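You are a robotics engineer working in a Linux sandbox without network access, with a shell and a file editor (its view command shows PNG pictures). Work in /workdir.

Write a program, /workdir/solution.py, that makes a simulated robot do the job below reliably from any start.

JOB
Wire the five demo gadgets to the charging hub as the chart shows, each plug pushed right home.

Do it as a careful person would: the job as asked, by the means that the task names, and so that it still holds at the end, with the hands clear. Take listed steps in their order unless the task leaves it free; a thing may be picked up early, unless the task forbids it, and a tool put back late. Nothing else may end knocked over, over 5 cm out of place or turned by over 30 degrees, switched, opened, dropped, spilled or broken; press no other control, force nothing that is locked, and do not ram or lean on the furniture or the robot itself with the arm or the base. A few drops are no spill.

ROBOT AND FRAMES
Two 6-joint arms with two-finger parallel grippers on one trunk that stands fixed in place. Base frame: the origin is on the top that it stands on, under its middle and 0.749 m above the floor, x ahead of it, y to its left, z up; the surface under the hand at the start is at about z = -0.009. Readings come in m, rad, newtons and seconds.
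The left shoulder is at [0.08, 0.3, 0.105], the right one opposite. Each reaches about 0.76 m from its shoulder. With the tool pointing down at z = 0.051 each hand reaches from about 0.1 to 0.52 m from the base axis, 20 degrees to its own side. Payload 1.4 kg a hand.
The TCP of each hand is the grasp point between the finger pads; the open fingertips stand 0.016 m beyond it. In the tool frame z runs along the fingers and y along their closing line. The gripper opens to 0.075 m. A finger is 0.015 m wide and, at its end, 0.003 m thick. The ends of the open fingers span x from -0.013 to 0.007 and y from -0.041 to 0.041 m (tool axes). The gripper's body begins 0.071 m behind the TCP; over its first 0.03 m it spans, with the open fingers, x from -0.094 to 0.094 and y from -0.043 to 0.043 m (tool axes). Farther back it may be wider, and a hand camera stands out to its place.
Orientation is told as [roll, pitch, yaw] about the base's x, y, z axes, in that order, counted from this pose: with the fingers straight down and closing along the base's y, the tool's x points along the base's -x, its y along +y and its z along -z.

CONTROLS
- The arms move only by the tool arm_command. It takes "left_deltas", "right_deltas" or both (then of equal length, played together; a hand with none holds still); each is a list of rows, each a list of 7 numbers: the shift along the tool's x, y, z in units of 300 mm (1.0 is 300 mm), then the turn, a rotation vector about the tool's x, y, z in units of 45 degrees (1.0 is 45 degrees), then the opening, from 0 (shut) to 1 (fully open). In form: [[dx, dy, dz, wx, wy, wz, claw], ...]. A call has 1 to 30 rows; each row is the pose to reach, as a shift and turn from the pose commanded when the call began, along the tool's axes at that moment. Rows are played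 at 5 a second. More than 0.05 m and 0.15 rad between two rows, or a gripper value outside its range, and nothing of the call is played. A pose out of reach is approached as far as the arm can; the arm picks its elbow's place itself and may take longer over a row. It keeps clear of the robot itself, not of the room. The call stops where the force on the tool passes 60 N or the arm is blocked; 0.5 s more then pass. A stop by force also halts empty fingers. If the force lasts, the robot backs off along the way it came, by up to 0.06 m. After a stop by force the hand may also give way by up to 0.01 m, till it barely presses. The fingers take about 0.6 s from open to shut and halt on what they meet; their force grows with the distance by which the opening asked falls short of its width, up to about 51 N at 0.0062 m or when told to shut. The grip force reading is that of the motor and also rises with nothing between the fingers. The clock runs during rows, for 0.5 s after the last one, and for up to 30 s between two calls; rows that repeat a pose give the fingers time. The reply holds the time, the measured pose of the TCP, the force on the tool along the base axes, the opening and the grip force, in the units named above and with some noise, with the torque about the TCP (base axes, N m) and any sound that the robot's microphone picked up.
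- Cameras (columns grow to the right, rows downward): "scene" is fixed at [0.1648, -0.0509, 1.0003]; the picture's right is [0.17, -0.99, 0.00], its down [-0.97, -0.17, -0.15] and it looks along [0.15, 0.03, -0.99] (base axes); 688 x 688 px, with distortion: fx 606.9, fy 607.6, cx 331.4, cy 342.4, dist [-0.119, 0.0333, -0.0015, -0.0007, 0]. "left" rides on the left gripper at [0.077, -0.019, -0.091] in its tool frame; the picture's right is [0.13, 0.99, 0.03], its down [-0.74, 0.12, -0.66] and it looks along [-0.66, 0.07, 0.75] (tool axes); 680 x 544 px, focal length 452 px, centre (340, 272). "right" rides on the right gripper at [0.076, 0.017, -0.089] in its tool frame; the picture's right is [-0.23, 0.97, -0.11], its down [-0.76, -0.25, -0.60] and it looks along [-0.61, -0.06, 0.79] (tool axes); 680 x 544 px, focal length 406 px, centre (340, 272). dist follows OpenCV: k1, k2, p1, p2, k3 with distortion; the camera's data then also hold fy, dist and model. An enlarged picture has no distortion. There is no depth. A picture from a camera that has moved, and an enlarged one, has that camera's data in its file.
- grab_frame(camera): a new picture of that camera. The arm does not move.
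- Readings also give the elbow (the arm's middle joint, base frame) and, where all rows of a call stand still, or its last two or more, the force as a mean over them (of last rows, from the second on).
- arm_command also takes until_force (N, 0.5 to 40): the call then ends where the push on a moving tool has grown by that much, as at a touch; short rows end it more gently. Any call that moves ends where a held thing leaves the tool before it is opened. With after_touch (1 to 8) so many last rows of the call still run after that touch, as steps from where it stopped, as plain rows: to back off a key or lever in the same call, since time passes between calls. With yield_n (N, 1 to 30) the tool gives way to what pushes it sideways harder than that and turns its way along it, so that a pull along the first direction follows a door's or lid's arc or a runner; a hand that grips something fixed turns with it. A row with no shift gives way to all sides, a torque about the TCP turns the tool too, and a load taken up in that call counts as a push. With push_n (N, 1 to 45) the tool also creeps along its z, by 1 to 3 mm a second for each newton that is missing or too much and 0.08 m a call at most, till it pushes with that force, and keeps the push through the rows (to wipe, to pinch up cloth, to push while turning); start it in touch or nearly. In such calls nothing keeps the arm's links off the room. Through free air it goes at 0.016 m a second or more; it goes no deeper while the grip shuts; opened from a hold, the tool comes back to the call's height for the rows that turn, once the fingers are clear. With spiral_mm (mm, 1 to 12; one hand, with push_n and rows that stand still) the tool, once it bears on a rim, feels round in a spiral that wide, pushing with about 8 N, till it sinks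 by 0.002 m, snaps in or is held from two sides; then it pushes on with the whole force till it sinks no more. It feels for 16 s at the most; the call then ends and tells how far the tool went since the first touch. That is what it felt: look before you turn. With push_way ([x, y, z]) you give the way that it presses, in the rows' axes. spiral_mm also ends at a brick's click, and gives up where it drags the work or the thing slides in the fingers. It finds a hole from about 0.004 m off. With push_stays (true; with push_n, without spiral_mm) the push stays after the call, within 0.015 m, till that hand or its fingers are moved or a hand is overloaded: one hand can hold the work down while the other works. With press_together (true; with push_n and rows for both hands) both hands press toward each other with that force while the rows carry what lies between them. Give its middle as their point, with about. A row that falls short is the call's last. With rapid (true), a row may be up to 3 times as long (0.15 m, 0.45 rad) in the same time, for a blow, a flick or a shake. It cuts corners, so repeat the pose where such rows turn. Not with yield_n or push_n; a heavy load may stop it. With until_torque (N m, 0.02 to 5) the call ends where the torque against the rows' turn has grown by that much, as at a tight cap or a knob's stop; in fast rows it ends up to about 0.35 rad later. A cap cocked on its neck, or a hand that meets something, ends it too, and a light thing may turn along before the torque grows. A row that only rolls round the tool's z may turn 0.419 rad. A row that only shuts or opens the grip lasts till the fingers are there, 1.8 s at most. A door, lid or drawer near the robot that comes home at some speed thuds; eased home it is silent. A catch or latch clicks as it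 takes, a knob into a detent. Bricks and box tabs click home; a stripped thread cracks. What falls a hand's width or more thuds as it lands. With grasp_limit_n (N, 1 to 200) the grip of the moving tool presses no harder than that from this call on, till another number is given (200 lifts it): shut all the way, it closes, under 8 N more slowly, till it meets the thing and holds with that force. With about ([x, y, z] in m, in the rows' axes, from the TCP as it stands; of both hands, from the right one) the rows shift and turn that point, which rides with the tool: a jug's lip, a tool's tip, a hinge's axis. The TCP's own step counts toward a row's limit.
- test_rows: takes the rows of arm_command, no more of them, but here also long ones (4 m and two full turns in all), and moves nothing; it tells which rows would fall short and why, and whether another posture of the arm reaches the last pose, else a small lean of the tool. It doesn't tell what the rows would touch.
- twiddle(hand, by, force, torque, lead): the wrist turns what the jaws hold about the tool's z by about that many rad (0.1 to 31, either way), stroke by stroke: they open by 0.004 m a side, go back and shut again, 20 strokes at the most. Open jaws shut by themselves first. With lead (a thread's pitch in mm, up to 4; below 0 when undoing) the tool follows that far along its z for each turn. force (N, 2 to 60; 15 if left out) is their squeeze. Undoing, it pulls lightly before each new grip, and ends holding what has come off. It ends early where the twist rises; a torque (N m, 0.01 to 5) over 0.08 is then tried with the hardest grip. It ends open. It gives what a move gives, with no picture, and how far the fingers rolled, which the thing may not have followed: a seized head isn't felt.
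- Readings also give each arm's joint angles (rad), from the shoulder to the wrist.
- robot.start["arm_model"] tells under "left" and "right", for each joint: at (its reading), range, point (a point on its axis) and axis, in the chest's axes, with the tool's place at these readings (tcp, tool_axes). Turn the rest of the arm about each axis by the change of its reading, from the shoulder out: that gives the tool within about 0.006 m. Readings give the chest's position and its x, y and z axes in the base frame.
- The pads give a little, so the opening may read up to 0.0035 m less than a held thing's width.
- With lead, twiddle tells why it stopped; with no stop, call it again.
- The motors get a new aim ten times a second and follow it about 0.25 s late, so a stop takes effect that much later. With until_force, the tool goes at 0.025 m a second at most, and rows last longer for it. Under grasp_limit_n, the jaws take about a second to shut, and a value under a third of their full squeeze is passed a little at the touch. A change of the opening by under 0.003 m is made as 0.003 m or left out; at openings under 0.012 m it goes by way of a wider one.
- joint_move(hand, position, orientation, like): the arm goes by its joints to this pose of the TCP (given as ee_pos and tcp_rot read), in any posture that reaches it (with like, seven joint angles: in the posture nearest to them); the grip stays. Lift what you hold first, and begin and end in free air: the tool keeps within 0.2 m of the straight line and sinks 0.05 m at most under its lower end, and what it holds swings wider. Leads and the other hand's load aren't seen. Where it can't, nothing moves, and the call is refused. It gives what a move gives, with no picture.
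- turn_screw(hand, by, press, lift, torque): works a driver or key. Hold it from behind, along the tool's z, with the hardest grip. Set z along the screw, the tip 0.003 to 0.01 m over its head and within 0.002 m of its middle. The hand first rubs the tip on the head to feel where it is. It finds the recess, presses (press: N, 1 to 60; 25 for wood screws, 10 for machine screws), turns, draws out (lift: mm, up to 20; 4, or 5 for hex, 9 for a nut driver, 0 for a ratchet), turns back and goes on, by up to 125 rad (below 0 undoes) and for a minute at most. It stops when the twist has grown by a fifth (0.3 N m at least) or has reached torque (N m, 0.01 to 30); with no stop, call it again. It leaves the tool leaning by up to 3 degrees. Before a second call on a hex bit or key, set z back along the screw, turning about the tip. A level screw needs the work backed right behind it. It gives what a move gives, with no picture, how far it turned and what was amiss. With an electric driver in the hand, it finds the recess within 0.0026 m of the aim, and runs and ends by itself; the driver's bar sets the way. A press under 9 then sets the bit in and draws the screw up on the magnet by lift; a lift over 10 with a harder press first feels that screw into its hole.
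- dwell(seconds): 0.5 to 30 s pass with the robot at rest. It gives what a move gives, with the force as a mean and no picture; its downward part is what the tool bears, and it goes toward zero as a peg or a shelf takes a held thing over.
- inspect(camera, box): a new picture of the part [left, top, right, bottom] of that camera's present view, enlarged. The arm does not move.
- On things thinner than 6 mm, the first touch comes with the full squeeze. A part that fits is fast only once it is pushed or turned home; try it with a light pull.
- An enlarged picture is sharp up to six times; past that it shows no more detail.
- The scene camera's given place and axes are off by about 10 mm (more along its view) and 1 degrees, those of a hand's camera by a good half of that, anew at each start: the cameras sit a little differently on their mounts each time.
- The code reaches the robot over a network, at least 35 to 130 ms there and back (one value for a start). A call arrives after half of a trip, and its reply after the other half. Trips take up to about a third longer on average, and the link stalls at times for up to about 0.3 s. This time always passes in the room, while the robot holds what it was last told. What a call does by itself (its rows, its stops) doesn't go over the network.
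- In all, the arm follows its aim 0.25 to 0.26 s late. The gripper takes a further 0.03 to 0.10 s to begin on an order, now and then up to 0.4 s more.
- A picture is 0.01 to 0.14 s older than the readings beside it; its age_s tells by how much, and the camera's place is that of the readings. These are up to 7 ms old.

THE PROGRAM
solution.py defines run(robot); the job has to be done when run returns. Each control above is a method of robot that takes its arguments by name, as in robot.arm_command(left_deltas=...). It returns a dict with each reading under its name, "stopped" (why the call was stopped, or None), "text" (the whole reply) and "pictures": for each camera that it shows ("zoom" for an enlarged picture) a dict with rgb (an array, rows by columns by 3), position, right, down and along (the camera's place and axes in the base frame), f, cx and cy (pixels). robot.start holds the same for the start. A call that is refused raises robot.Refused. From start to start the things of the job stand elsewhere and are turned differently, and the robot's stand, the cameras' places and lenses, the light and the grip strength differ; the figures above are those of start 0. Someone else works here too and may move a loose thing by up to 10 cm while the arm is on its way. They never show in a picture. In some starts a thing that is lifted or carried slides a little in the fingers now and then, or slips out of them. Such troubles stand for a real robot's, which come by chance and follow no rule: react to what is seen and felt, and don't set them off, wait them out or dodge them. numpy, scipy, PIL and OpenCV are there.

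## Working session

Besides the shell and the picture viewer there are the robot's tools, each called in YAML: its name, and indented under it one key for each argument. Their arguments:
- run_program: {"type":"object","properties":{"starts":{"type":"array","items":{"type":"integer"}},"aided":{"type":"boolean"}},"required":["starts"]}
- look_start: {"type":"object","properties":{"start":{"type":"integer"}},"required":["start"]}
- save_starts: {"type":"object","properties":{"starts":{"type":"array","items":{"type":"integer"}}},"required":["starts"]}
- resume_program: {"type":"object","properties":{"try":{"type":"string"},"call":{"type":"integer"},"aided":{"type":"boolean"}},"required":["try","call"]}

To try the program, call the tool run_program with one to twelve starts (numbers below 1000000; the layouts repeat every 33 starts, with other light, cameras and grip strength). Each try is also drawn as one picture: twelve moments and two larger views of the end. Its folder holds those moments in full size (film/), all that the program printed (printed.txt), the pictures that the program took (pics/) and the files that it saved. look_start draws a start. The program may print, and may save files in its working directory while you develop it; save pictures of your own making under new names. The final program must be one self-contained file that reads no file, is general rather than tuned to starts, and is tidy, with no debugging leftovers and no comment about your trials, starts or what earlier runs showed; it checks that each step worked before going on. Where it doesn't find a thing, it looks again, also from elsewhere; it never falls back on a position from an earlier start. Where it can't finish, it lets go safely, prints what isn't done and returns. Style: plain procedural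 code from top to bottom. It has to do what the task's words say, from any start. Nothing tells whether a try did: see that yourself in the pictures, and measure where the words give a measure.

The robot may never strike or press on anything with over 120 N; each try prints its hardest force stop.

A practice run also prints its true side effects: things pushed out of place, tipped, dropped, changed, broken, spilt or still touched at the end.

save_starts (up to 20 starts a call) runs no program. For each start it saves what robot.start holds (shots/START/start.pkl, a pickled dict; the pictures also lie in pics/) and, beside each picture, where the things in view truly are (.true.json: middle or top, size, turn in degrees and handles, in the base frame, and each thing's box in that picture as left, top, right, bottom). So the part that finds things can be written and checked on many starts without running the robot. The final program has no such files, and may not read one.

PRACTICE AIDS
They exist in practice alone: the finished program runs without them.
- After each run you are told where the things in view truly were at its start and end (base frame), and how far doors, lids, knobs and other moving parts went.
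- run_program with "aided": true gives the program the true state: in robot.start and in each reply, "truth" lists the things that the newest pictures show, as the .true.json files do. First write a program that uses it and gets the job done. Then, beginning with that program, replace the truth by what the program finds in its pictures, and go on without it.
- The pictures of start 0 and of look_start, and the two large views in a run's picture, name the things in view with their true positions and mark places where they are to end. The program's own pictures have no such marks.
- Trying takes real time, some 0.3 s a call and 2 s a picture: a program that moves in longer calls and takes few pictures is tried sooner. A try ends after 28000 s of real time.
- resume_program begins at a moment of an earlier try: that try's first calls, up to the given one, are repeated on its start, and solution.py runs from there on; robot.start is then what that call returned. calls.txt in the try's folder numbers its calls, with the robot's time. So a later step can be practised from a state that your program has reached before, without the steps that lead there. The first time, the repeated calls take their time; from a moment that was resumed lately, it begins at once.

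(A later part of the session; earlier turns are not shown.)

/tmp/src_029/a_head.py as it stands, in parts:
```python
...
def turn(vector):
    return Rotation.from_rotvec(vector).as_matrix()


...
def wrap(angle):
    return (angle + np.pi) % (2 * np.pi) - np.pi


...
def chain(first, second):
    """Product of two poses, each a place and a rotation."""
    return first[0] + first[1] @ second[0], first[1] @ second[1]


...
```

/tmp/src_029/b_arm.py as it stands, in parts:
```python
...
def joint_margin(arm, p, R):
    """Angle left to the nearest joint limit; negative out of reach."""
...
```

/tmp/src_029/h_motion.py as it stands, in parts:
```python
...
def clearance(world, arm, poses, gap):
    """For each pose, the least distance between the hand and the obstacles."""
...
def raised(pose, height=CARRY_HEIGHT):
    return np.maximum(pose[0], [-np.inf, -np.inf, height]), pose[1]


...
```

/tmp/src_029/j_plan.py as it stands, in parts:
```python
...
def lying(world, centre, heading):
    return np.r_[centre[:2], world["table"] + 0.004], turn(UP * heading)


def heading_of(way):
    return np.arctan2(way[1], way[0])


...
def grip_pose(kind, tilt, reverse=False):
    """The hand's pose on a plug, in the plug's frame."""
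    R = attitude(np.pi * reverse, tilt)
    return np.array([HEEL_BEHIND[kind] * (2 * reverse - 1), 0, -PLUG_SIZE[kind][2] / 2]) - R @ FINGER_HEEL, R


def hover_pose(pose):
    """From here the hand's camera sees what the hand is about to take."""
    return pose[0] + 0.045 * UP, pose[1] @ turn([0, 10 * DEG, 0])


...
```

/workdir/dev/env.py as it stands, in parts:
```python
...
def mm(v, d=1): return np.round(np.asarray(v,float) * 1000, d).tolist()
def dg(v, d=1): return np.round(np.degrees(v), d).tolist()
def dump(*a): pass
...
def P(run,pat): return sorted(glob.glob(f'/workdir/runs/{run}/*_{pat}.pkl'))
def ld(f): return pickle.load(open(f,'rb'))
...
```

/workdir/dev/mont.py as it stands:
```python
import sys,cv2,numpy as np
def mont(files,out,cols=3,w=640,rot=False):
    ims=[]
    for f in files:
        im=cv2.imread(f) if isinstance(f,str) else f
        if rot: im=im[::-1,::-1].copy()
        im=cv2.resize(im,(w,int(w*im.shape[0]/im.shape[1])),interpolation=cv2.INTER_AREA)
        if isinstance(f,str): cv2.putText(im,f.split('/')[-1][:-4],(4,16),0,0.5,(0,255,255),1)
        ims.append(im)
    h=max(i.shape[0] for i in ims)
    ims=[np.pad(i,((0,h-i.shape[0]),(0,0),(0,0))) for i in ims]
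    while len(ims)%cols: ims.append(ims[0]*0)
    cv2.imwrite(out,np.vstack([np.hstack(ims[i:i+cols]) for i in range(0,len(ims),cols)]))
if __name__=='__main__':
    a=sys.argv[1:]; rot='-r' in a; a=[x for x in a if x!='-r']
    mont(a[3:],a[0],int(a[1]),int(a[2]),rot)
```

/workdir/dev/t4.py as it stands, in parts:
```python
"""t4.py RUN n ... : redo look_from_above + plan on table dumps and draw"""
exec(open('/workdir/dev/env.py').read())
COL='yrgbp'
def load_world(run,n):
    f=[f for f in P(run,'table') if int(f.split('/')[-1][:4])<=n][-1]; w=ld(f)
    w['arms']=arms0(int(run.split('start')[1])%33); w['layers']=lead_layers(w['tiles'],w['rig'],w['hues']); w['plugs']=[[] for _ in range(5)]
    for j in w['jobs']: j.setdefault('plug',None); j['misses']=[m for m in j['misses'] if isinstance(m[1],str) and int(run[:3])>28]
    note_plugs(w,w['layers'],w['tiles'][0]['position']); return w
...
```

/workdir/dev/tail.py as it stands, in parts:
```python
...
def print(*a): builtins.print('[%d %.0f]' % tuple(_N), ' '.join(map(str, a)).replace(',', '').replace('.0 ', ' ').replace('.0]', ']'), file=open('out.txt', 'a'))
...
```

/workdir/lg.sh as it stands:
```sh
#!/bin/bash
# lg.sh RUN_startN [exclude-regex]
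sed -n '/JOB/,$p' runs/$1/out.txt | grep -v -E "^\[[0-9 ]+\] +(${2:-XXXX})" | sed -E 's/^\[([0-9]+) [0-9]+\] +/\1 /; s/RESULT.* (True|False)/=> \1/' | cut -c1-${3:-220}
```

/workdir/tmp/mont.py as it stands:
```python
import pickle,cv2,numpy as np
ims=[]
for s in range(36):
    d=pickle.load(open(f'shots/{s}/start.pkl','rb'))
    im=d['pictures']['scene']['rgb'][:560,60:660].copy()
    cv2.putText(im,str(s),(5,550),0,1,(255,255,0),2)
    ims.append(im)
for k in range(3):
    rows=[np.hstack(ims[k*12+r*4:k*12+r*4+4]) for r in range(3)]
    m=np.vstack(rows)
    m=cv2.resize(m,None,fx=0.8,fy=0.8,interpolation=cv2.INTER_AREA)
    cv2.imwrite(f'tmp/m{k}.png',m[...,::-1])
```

resume_program:
  try: "029_start5"
  call: 103

```text
start 5: the program ran to its end; ended at 156 s after 3 calls; force stops 0; side effects: none; picture: runs/030_start5/film.png
truly, at the start (base frame, m): yellow lead middle [0.268, -0.056, 0.004]; yellow large plug middle [0.216, 0.082, 0.004], turned 27.0 degrees; yellow round plug middle [0.31, -0.218, 0.003], turned -170.0 degrees; red lead middle [0.162, -0.19, 0.001]; red large plug middle [0.138, -0.037, 0.002], turned -16.0 degrees; red small plug middle [0.255, -0.312, 0.004], turned -125.0 degrees; green lead middle [0.271, -0.129, 0.001]; green large plug middle [0.18, 0.009, 0.002], turned 46.0 degrees; green round plug middle [0.311, -0.294, 0.003], turned -173.0 degrees; blue lead middle [0.245, -0.13, 0.004]; blue large plug middle [0.21, 0.019, 0.002], turned 29.0 degrees; blue small plug middle [0.164, -0.251, 0.002], turned 114.0 degrees; purple lead middle [0.251, -0.084, 0.002]; purple large plug middle [0.305, 0.058, 0.004], turned -56.0 degrees; purple small plug middle [0.226, -0.251, 0.002], turned 173.0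 degrees; wiring chart middle [0.541, -0.195, 0.207], turned -92.0 degrees
truly, at the end (base frame, m): yellow lead middle [0.269, -0.056, 0.002]; yellow large plug middle [0.218, 0.084, 0.004], turned 24.0 degrees; yellow round plug middle [0.302, -0.22, 0.004], turned -170.0 degrees; red lead middle [0.162, -0.191, 0.001]; red large plug middle [0.138, -0.037, 0.002], turned -16.0 degrees; red small plug middle [0.255, -0.312, 0.004], turned -125.0 degrees; green lead middle [0.248, -0.184, 0.007]; green large plug middle [0.311, -0.073, 0.016], turned -91.0 degrees; green round plug middle [0.317, -0.324, 0.003], turned -134.0 degrees; blue lead middle [0.243, -0.145, 0.007]; blue large plug middle [0.31, -0.114, 0.016], turned -91.0 degrees; blue small plug middle [0.16, -0.252, 0.004], turned 136.0 degrees; purple lead middle [0.253, -0.083, 0.002]; purple large plug middle [0.305, 0.058, 0.004], turned -57.0 degrees; purple small plug middle [0.226, -0.251, 0.002], turned 172.0 degrees; front cover middle [0.205, -0.51, 0.007], turned -114.0 degrees
gripper_width': 0.0185, 'right_finger_force': 0.0, 'right_joint angles': [0.541, -0.204, 0.0, 2.363, 0.977, 1.58, -0.265], 'right_elbow': [0.0312, -0.3171, 0.364], "right joints allow a turn about the tool's z of": [0.0, -1.92]}
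{'stopped': None, 'text': "right hand would fall short: row 2, 3, 4, 5 (row 2: the arm would meet the robot's body; short by 0.004 m and 0.0 rad; no clear posture reaches the last pose from here; it does with the tool turned by [-0.262, 0.0, 0.0] rad about the base axes)", 'right hand would fall short': "row 2, 3, 4, 5 (row 2: the arm would meet the robot's body; short by 0.004 m and 0.0 rad; no clear posture reaches the last pose from here; it does with the tool turned by [-0.262, 0.0, 0.0] rad about the base axes)", 'pictures': {}}
['stopped', 'text', 't', 'left_ee_pos', 'left_tcp_rot', 'left_contact_force', 'left_torque', 'left_gripper_width', 'left_finger_force', 'left_joint angles', 'left_elbow', 'right_ee_pos', 'right_tcp_rot', 'right_contact_force', 'right_torque', 'right_gripper_width', 'right_finger_force', 'right_joint angles', 'right_elbow', 'right hand out of reach, approached as far as the arm can', "right joints allow a turn about the tool's z of", 'chest position', 'chest axes', 'pictures'] t: 154.9
left_ee_pos: [0.1677, 0.4959, 0.1482]
left_tcp_rot: [-0.009, -0.197, 0.498]
left_contact_force: [-0.4, -1.1, -0.8]
left_torque: [-0.03, 0.02, 0.0]
left_gripper_width: 0.0751
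left_finger_force: 0.0
left_joint angles: [-1.049, -0.188, 0.0, 1.885, 1.279, 1.461, -0.543]
left_elbow: [0.045, 0.275, 0.3639]
right_ee_pos: [0.2061, -0.2274, 0.0371]
right_tcp_rot: [-0.011, -0.003, 0.806]
right_contact_force: [2.1, 0.4, 1.8]
right_torque: [-0.13, 0.18, 0.02]
right_gripper_width: 0.0185
right_finger_force: 0.1
right_joint angles: [0.541, -0.204, 0.0, 2.363, 0.976, 1.58, -0.265]
right_elbow: [0.0312, -0.3171, 0.364]
right hand out of reach, approached as far as the arm can: row 1 (row 1: the arm would meet the robot's body; short by 0.004 m and 0.0 rad)
right joints allow a turn about the tool's z of: [0.0, -1.92]
chest position: [0.0001, 0.0, 0.1051]
chest axes: [[1.0, 0.0, 0.0], [0.0, 1.0, 0.0], [0.0, 0.0, 1.0]]
[0.201, -0.2316, 0.0537] 85
right_finger_force: 0.1
right_joint angles: [0.536, -0.237, 0.0, 2.321, 1.066, 1.58, -0.267]
right_elbow: [0.0239, -0.3209, 0.3618]
right joints allow a turn about the tool's z of: [2.618, -1.92]
chest position: [0.0001, 0.0, 0.1051]
chest axes: [[1.0, 0.0, 0.0], [0.0, 1.0, 0.0], [0.0, 0.0, 1.0]]
```

```bash
cd /workdir; grep -h JOB runs/029_start31/out.txt | grep -E "yellow round|green large" | cut -c1-200; python3 dev/t4.py 029_start31 68 92 125 208 029_start0 34 654
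```

```text
[68 93] JOB yellow round turn 0 ([325 4] -143 13 1.67) truth ([317 11 -2] 40 90) ('shift' 'right' 1.72 [31 -0 177] ([250 28] 79.0))
[92 123] JOB green large turn 0 ([392 247] 92 15.5 1.52) truth ([381 251 -4] 93 90) None
[95 123] JOB green large turn 1 ([392 247] 92 15.4 1.52) truth ([381 251 -4] 93 90) None
[98 123] JOB green large turn 2 ([392 247] 92 15.5 1.52) truth ([381 251 -4] 93 90) None
[101 123] JOB yellow round turn 1 ([255 25] -138 13.1 1.7) truth ([247 31 -2] 42 90) ('shift' 'left' 1.42 [0 -20 0] ([253 41] -101.0))
[125 158] JOB yellow round turn 2 ([270 14] -132 13 1.65) truth ([261 20 -2] 49 90) ('tug' 'left' 2.45 [59 -0 170] ([362 96] 23.0))
[185 244] JOB yellow round turn 3 ([325 43] -131 13.1 1.61) truth ([316 51 -2] 65 90) ('shift' 'left' 2.23 [0 0 0] ([302 59] -101.0))
[208 274] JOB yellow round turn 4 ([316 58] -135 12.9 1.64) truth ([307 65 -2] 136 89) ('shift' 'right' 1.58 [59 -0 170] ([300 46] 79.0))
[232 306] JOB yellow round turn 5 ([311 57] -131 12.9 1.54) truth ([302 64 -2] 52 90) ('shift' 'left' 2.26 [0 0 0] ([303 84] -101.0))
[254 336] JOB green large turn 3 ([392 244] 91 15.4 1.52) truth ([381 249 -4] 92 90) None
[257 336] JOB yellow round turn 6 ([317 76] -126 13.2 1.51) truth ([308 82 -2] 143 89) ('tug' 'left' 2.1 [0 0 0] ([334 150] -133.0))
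[281 374] JOB green large turn 4 ([392 244] 94 15.3 1.5) truth ([381 249 -4] 94 90) None
[284 374] JOB yellow round turn 7 ([306 98] -133 15 1.62) truth ([297 105 -1] 48 90) ('shift' 'left' 1.26 [0 0 0] ([304 109] -101.0))
[292 391] JOB green large turn 5 ([392 244] 94 15.2 1.51) truth ([381 249 -4] 94 90) None
[295 391] JOB yellow round turn 8 ([306 98] -132 15.1 1.62) truth ([297 105 -1] 48 90) ('shift' 'right' 1.61 [59 -0 170] ([276 97] 79.0))
[321 426] JOB green large turn 6 ([392 244] 94 15.4 1.51) truth ([381 249 -4] 94 90) None
[512 677] JOB green large turn 7 ([392 244] 94 15.3 1.5) truth ([381 249 -4] 94 90) None
[584 781] JOB green large turn 8 ([392 244] 93 15.3 1.5) truth ([381 248 -4] 94 90) None
31 68 yr -1.0< rl 1.9< gl -0.8< bl -0.6< pl 1.6< => y ('shift', 'right', 1.72) 0.5 seat [1.0]
31 92 yr -0.5< rl 1.9< gl -0.8< bl 2.5<y pl 1.6< => g None 0.0 seat [1.0]
31 125 yr -0.2< rl 1.9< gl 0.4< bl 2.1<y pl 1.6< => y ('tug', 'left', 2.45) 0.6 seat [1.0]
31 208 yr -0.2< rl 1.9< gl 0.5< bs 2.5< pl 1.6< => y ('shift', 'right', 1.58) 0.5 seat [1.0, 1.0]
0 34 yl -0.4< rl 1.8< gl -0.7< bl 1.0< pl 2.4<b => g None 0.0 seat []
0 654 gl 3.1<yrbp ps 3.3<b => g None 0.0 seat [1.0, 1.0, 1.0, 1.0, 1.0, 1.0, 0.99]
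```

View /tmp/v.png

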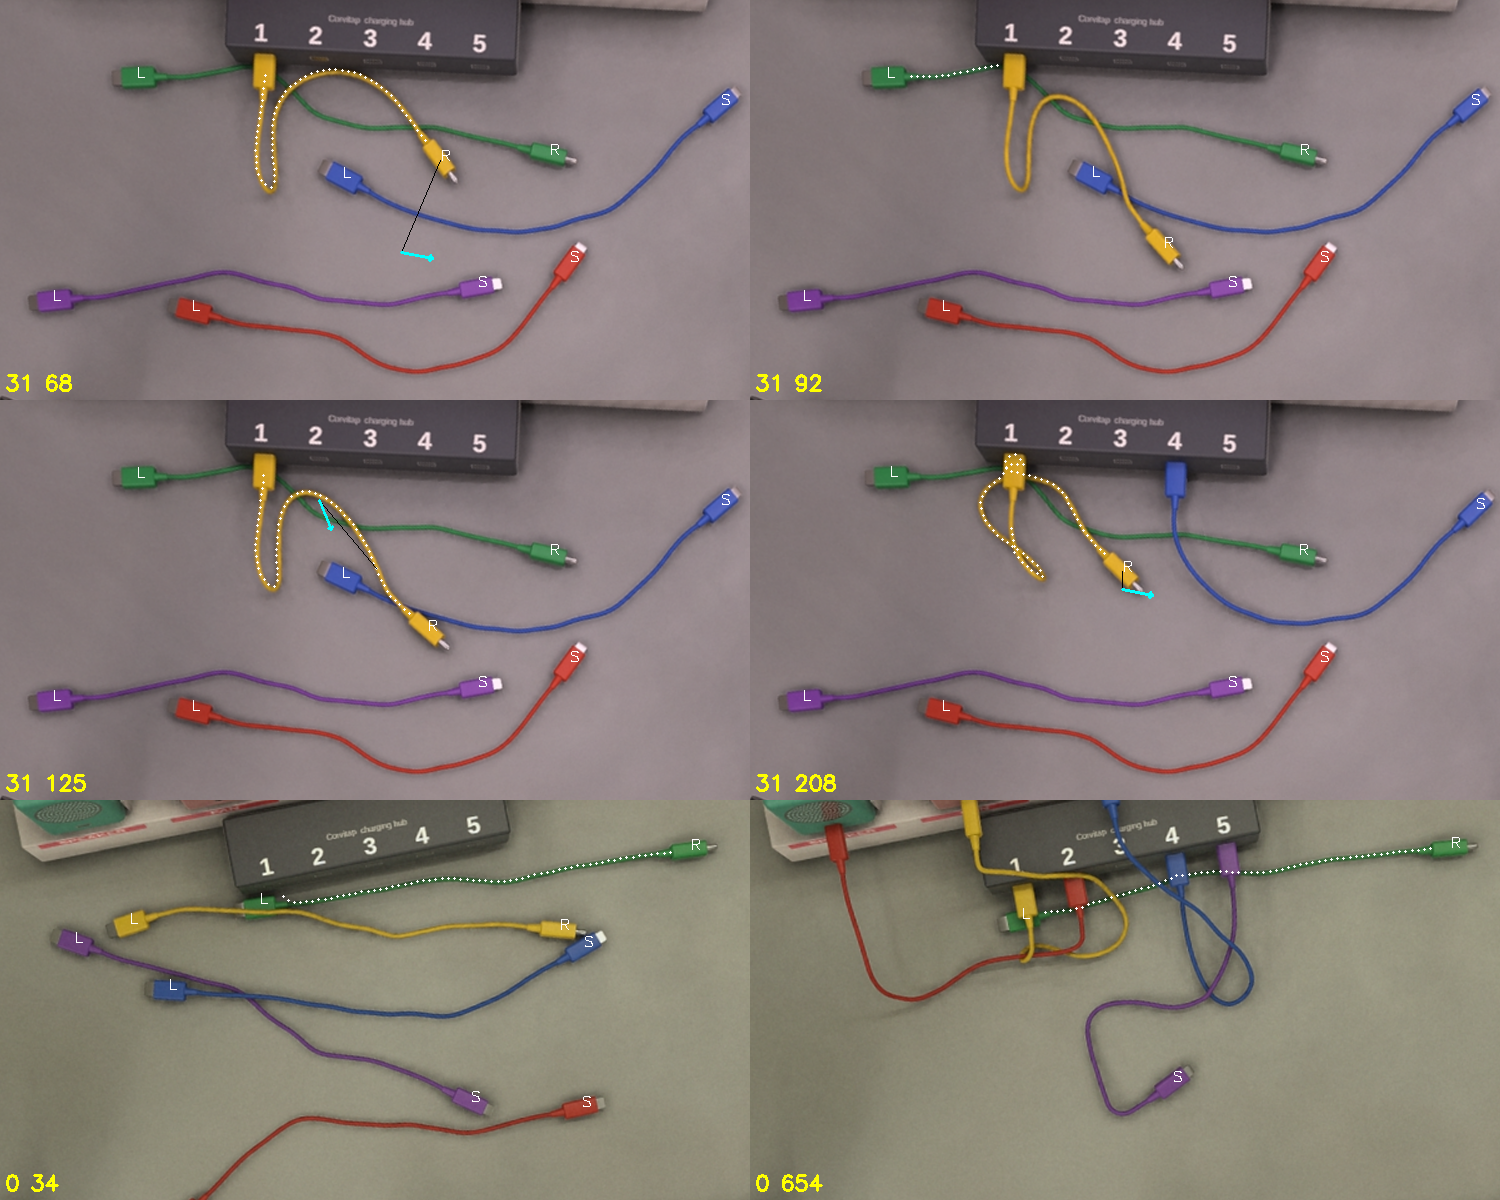

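```bash
cd /workdir && python3 dev/t4.py 029_start2 182 287 620 749 029_start25 437 499 | cut -c1-150
```

```text
2 182 yr 1.3<g rl 5.7<p bl 2.2<yg pl 1.9< => y ('tug', 'right', 2.28) 0.0 seat [1.0, 1.0, 1.0]
2 287 yr 6.8<gp rl 2.0< bl 4.0<ygp ps 0.6< => p ('tug', 'right', 2.44) 0.1 seat [1.0, 1.0, 1.0, 0.95]
2 620 yr 3.7<rgb bs 1.9<ygp => b None 0.1 seat [1.0, 1.0, 1.0, 1.0, 1.0, 1.0, 0.86, 1.0]
2 749 bs 4.1<ygp => b ('tug', 'right', 2.43) 0.1 seat [1.0, 1.0, 0.92, 1.0, 1.0, 1.0, 0.89, 1.0, 1.0]
25 437 rl 1.8< pl -1.2<ygb => p ('plug in', 'left', 0.39) 0.1 seat [1.0, 1.0, 1.0, 1.0, 1.0, 1.0]
25 499 rl 1.8< pl -2.7<ygb => p ('shift', 'left', 2.04) 0.9 seat [1.0, 1.0, 1.0, 1.0, 1.0, 1.0]
```

View /tmp/v.png

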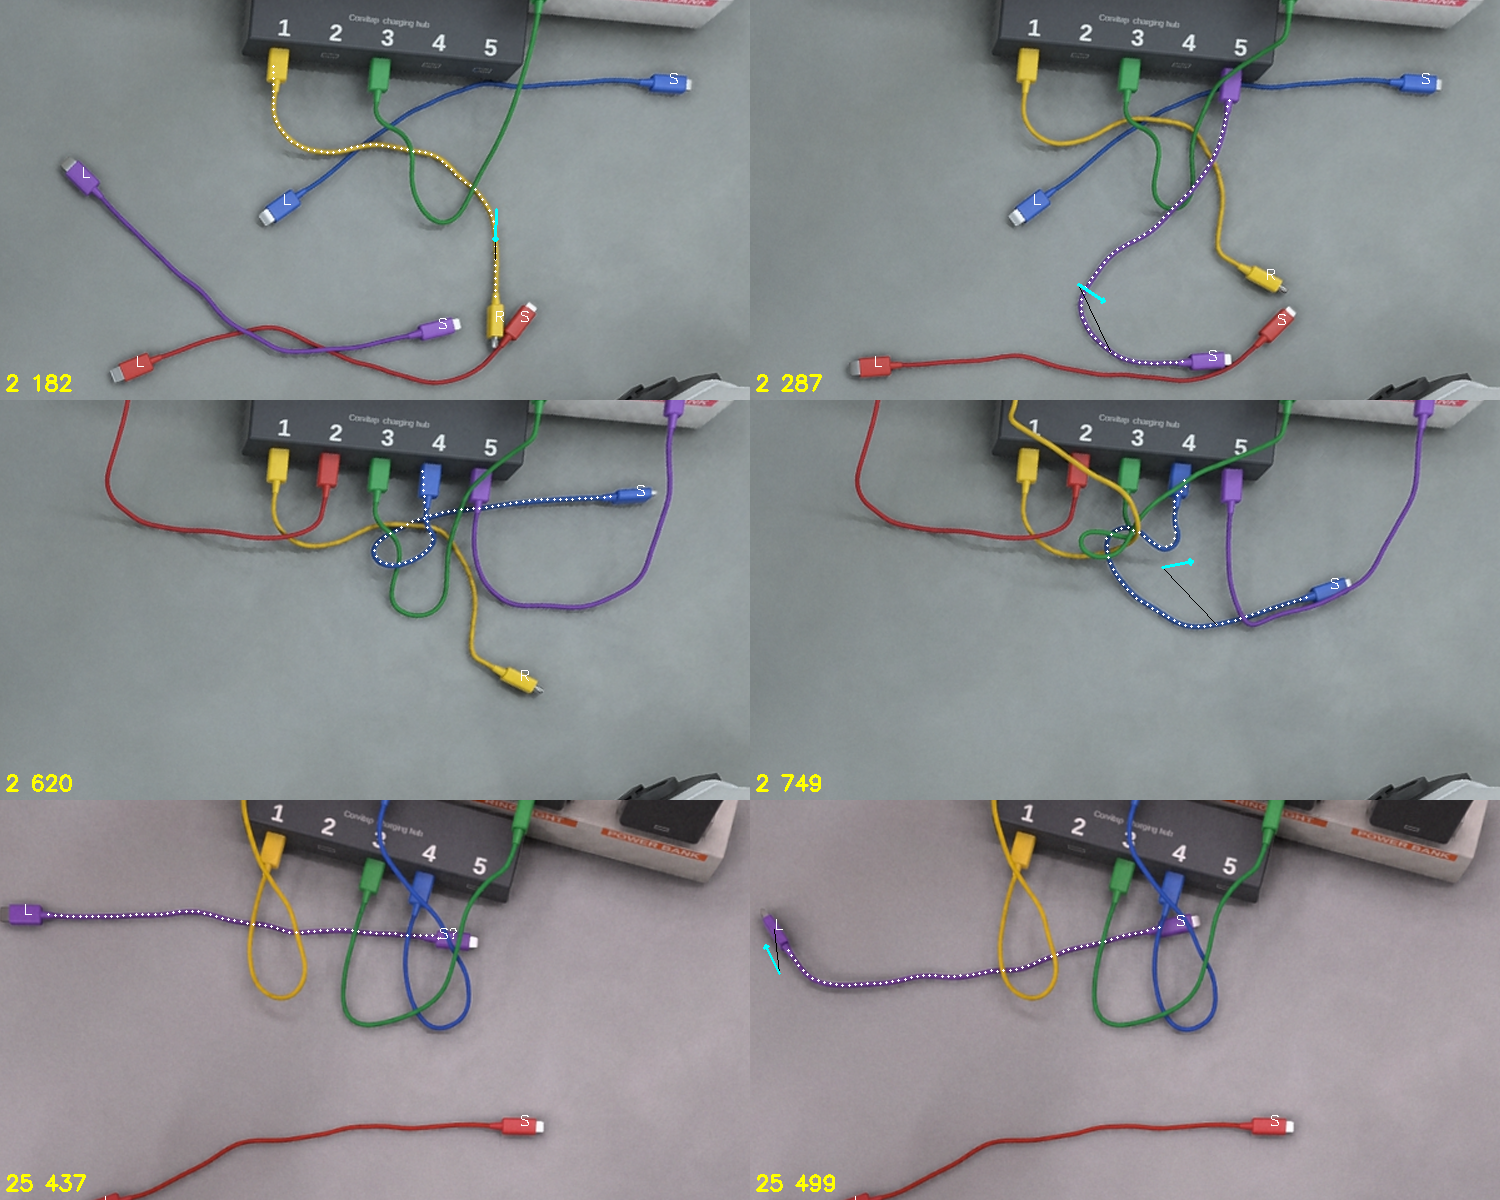

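```bash
cd /workdir && ./lg.sh 029_start25 'ORDER|lean|lower' 210 | awk '($1>=80 && $1<=134) || ($1>=475 && $1<=563)'; ls runs/029_start25/ | grep -E "first|stuck" | tr '\n' ' '; ls runs/029_start17/ | grep -E "first" | tr '\n' ' '
```

```text
80 JOB green large turn 2 ([350 187] 75 14.5 1.67) truth ([340 178 -2] 76 90) ('plug in' 'left' 0.86 [0 -29 0] None)
82 spot [9 15 -2] [-5 -5 -0] 0.88 0.58
84 refit [-1.2 -5.8 2.5] [0.8 2.1 1] 0.84
93 held [-3.4 -0.2 -5.4] [-2.3 -29.4 -1] 0.44 gap 14.4 0.944
96 held [-4.4 -0.2 -2.6] [-5.4 -15.4 -0.4] 0.39 gap 14.2 0.944
97 socket [-1.4 -5 -0.7] 0.99
100 sight [-2.9 0.3 3.4] [0.1 -0.9 2] [-0.2 -1.1 0.6]
101 close [-0 0 5.7] 0.7
102 poke [0.5 -0.2 0.1]
107 STOPPED stopped in row 11 (left hand): the arm was blocked (hand on something outside); the comman [382 44 25]
109 STOPPED stopped in row 10 (left hand): the arm was blocked (hand on something outside); the comman [382 44 28]
111 STOPPED stopped in row 10 (left hand): the arm was blocked (hand on something outside); the comman [382 44 28]
113 push stuck (2 8.7 -1.6 0.6) (2 5.4 0.7 0.5) (19 9.9 -2.4 1.3) (2 5.4 0.3 0.8) (24 4.8 0.6 -0.1) (2 5.4 -0.2 0.5) (29 4.1 1.1 1.2) (2 5.3 0.2 0.5) (35 4.2 1 1.0) (2 5.2 0.6 0.6) ([377 31 12] -15 89)
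115 pulled 0.5
116 pulled -1.1
120 held [-3.8 0.1 -2.3] [-6.6 -32.5 -0.7] 0.47 gap 13.2 0.944
121 socket [6.9 2.5 8.7] 0.32
122 STOPPED stopped in row 4 (left hand): the held thing left the tool; the commanded pose is now the  [356 67 96]
123 gap wrong 0.0
131 => False
134 JOB green large turn 3 ([393 38] -14 15.6 1.66) truth ([375 30 13] -12 85) ('tug' 'left' 2.93 [0 -20 0] ([254 55] 17.0))
475 JOB purple large turn 1 ([345 299] 41 11.5 1.6) truth ([330 288 1] 45 89) ('shift' 'left' 1.16 [0 -20 0] ([337 302] 46.0))
477 spot [-16 7 3] [-62 5 5] 0.9 0.81
479 refit [2.4 0.7 -2] [0 -0.2 -0.7] 0.89
486 gap edge
486 lay flat [90 -90]
496 => False
499 JOB purple large turn 2 ([352 316] 34 9.1 1.47) truth ([337 305 1] 35 90) ('shift' 'left' 2.04 [0 -20 0] ([312 309] 26.0))
501 spot [-18 4 2] [-72 4 5] 0.89 0.89
503 refit [2.6 1.5 -1.5] [0.1 -0.1 -0.8] 0.91
510 gap edge
510 lay flat [-90 90]
516 => False
519 JOB purple large turn 3 ([296 322] 20 7.7 1.46) truth ([281 312 1] 20 90) ('shift' 'left' 1.16 [0 -20 0] ([288 315] 26.0))
521 spot [-18 -2 3] [-69 6 5] 0.9 0.81
523 refit [1.9 1 -0.6] [-0.1 -0.3 -0.4] 0.91
530 gap edge
530 lay flat [90 -90]
538 => False
539 PARK OFF [95.2 -160.1 -102.5]
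542 JOB purple large turn 4 ([301 333] 18 7.4 1.43) truth ([285 323 1] 18 90) ('shift' 'left' 2.06 [0 -20 0] ([282 291] 26.0))
544 spot [-19 -4 3] [-71 6 5] 0.91 0.83
546 refit [2.6 1.3 -0.1] [0.2 -0.3 -0.9] 0.91
553 gap edge
553 lay flat [-90 90]
560 => False
563 JOB purple large turn 5 ([290 297] 3 7.2 1.43) truth ([276 288 1] 4 90) ('shift' 'left' 1.14 [0 -20 0] ([281 293] 6.0))
0097_first.pkl 0113_stuck.pkl 0121_first.pkl 0211_first.pkl 0246_first.pkl 0300_first.pkl 0354_first.pkl 0388_first.pkl 0420_first.pkl 0455_first.pkl 0459_first.pkl 0463_first.pkl 0688_first.pkl 0741_first.pkl 0794_first.pkl 0832_first.pkl 0057_first.pkl 0091_first.pkl 0124_first.pkl 0163_first.pkl 0198_first.pkl 0261_first.pkl 0265_first.pkl 0269_first.pkl 0299_first.pkl 0337_first.pkl 0350_first.pkl 0414_first.pkl 0432_first.pkl 0436_first.pkl 0440_first.pkl 0472_first.pkl 0506_first.pkl 
```

```bash
cd /workdir && cat > /tmp/a.py <<'E'
import sys; sys.argv=['x']
exec(open('/workdir/dev/t4.py').read().split("if __name__")[0])
for run,n,lead,kind in(('029_start31',92,2,'large'),('029_start0',34,2,'large'),('029_start0',34,2,'round'),('029_start2',36,3,'small'),('029_start2',620,3,'small')):
    w=load_world(run,n); j=[j for j in w['jobs'] if j['lead']==lead and j['kind']==kind][0]; pl=j['plug']
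    print(run,n,kind,mm((pl['centre']-w['rig']['origin'])@w['rig']['axes'],0),dg(pl['heading']-w['rig']['heading'],0))
    pose=lying(w,pl['centre'],pl['heading']); out=[]
    for arm,tilt,rev,lean in itertools.product(w['arms'],(0,20,38),(0,1),(0,12,-12,20,-20)):
        g=chain((np.zeros(3),turn([lean*DEG,0,0])),grip_pose(kind,tilt*DEG,rev)); p=chain(pose,g)
        poses=[p,hover_pose(p),raised(p),raised(hover_pose(p))]
        m=min(joint_margin(arm,*e) for e in poses); c=clearance(w,arm,poses,0.022)
        if m>0.1: out.append((np.min(c-[0.002, 0.008, 0.015, 0.015]),abs(lean),arm['name'],tilt,rev,lean,round(m,2),mm(c,0)))
    for L in(0,12,20):
        o=sorted([x for x in out if x[1]==L],reverse=True)[:1]; print('  ',[x[2:] for x in o])
E
python3 /tmp/a.py
cat > /tmp/b.py <<'E'
import sys,re; sys.argv=['x']
exec(open('/workdir/dev/env.py').read())
C=['yellow','red','green','blue','purple']; data=[]
for r in sorted(glob.glob('runs/029_start*')):
    T=P(r[5:],'table'); ns=[int(f.split('/')[-1][:4]) for f in T]
    L=open(r+'/out.txt').read()
    for m in re.finditer(r"\[(\d+) \d+\] JOB (\w+) (\w+) .*'shift' '\w+' \S+ \[(\S+) (\S+) (\S+)\] \(\[(\S+) (\S+)\] (\S+)\)\)\n((?:.*\n)*?).*RESULT",L):
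        if 'lay flat' not in m[10]: continue
        i=max(k for k,n in enumerate(ns) if n<=int(m[1]))
        if i+1>=len(T): continue
        a,b=[[j for j in ld(T[k])['jobs'] if j['lead']==C.index(m[2]) and j['kind']==m[3]][0]['plug'] for k in(i,i+1)]
        data.append((r[9:],int(m[1]),m[3],a,b,wrap(float(m[9])*DEG+np.pi*(abs(float(m[6]))>90))))
pickle.dump(data,open('/tmp/shifts.pkl','wb'))
for r,n,kind,a,b,h in data:
    s=0.02+0.005*np.arange(len(a['cord'])); d=np.linalg.norm(a['cord']-b['centre'],axis=1); o=[]
    for S in(0.05,0.08,0.11,0.15):
        ok=s>=np.maximum(d,S); k=ok.argmax() if ok.any() else -1
        o.append('%4d/%3d'%(dg(wrap(heading_of(b['centre']-a['cord'][k])-b['heading'])),mm(s[k]-d[k])))
    print(r,n,kind[0],'move %3d'%mm(np.linalg.norm(a['centre']-b['centre'])),'old %4d laid %4d'%(dg(wrap(a['heading']-b['heading'])),dg(wrap(h-b['heading']))),*o,len(s))
E
python3 /tmp/b.py
```

```text
029_start31 92 large [-10.0, 191.0, 9.0] 93.0
   [('left', 38, 1, 0, np.float64(0.31), [-15.0, 15.0, 31.0, 30.0])]
   [('left', 38, 1, -12, np.float64(0.43), [10.0, 29.0, 50.0, 51.0])]
   [('left', 38, 1, -20, np.float64(0.42), [31.0, 43.0, 60.0, 60.0])]
029_start0 34 large [-5.0, 96.0, 6.0] 94.0
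   [('left', 20, 1, 0, np.float64(0.4), [-14.0, 8.0, 24.0, 21.0])]
   [('left', 38, 1, -12, np.float64(0.68), [-8.0, 10.0, 46.0, 47.0])]
   [('left', 38, 1, -20, np.float64(0.58), [-7.0, 12.0, 46.0, 45.0])]
029_start0 34 round [-38.0, -250.0, 6.0] -95.0
   [('right', 38, 1, 0, np.float64(0.13), [57.0, 52.0, 61.0, 58.0])]
   [('right', 38, 1, 12, np.float64(0.18), [80.0, 70.0, 86.0, 82.0])]
   [('right', 38, 1, 20, np.float64(0.16), [81.0, 81.0, 88.0, 88.0])]
029_start2 36 small [7.0, -235.0, 2.0] -90.0
   [('right', 0, 0, 0, np.float64(0.29), [-3.0, 12.0, 11.0, 12.0])]
   [('right', 0, 0, 12, np.float64(0.53), [8.0, 32.0, 32.0, 32.0])]
   [('right', 0, 0, 20, np.float64(0.69), [26.0, 36.0, 42.0, 42.0])]
029_start2 620 small [-4.0, -209.0, 2.0] -82.0
   [('right', 20, 0, 0, np.float64(0.35), [-25.0, 10.0, 19.0, 16.0])]
   [('right', 20, 0, 12, np.float64(0.58), [2.0, 15.0, 20.0, 20.0])]
   [('right', 20, 0, 20, np.float64(0.61), [17.0, 17.0, 21.0, 21.0])]
start0 504 s move  86 old  -54 laid   33  113/ 13   67/ 68  -16/ 81  -52/ 96 64
start0 528 s move  11 old   -4 laid   29  -34/  1  -40/  5  -55/ 14  -74/ 43 64
start0 551 s move  43 old   11 laid   41   56/  0   20/ 39  -19/ 64  -62/ 98 64
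start0 574 s move  18 old  -10 laid   31  -49/  1  -49/  1  -59/  9  -78/ 44 64
start0 597 s move  44 old   14 laid   45   70/ 18    9/ 55  -41/ 71  -80/ 94 64
start0 657 s move   2 old   -2 laid   44   -6/  1  -37/ 23  -61/ 40  -89/ 72 64
start0 693 r move  26 old  -30 laid    7  -32/  0  -32/  0  -32/  0  -32/  0 64
start17 218 l move  17 old   31 laid  -17  -22/  0  -22/  0  -22/  0  -22/  0 64
start17 374 r move 144 old  -90 laid   -1  131/  5  131/  5  151/ 55 -162/106 64
start2 114 l move  42 old    0 laid   -6   41/  1   24/  9   12/ 15    0/ 23 64
start2 230 r move  55 old  -24 laid   26  -39/  0  -39/  0  -39/  0  -30/  9 64
start2 352 s move  83 old  -73 laid   33   12/  1   -7/ 22  -36/ 50  -73/ 99 64
start2 380 s move  33 old  -27 laid    5  -33/  4  -33/  4  -46/ 30  -68/ 98 64
start2 441 s move  99 old  -18 laid  -19   74/  1   62/ 24   31/ 69  -26/107 64
start2 640 r move  38 old    1 laid   13  -58/  9  -61/  9  -59/ 10  -50/ 14 64
start25 33 l move  17 old    7 laid  -28   10/ 16   11/ 16    8/ 17    6/ 17 64
start25 56 l move   6 old   19 laid   -9   22/  5   25/  6   27/  6   25/  6 64
start25 475 l move  18 old    7 laid   12   48/  0   48/  0   48/  0   48/  0 64
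start25 499 l move  56 old   14 laid    6   96/  9   80/ 13   78/ 13   78/ 13 64
start25 519 l move  12 old    1 laid    7   36/  0   36/  0   36/  0   47/  8 64
start25 542 l move  37 old   14 laid   22  -29/ 11    8/ 31   35/ 45   56/ 57 64
start25 756 l move  31 old   71 laid  -10   33/  3   50/  7   57/ 10   54/ 11 64
start31 68 r move  73 old   -5 laid   37    0/  4    0/  4    0/  4    0/  4 64
start31 101 r move  18 old   -6 laid   31   11/  1   -4/  6  -10/  7   -7/  9 64
start31 185 r move  17 old    4 laid   34  -18/  2  -15/  2   -6/  7   -1/ 29 64
start31 208 r move   5 old   -4 laid   30   -3/  0   -3/  0   -3/  0   -7/ 23 64
start31 232 r move  19 old   -5 laid   24  -25/ 16  -25/ 16  -16/ 19  -18/ 37 35
start31 295 r move  20 old   15 laid   46   -9/  0   -9/  0   -9/  0  -14/ 25 64
start31 324 l move  30 old   37 laid    0    0/  4   16/  9   24/ 11   28/ 12 64
start31 399 s move  33 old  -51 laid   48  -59/  3  -59/  3  -59/  3  -63/ 11 64
start31 423 s move  20 old  -17 laid   31  -31/  1  -31/  1  -35/  6  -55/ 34 64
start5 378 l move  24 old   13 laid   19  -10/ 19    5/ 21   16/ 25   24/ 27 64
start5 704 l move  54 old   17 laid   16   23/  2   23/  2   23/  2   23/  2 64
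```

```bash
cd /workdir
python3 dev/v.py 029_start17 261 265 269 432 029_start25 455 459 463 029_start17 436 c4
```

```text
(no output)
```

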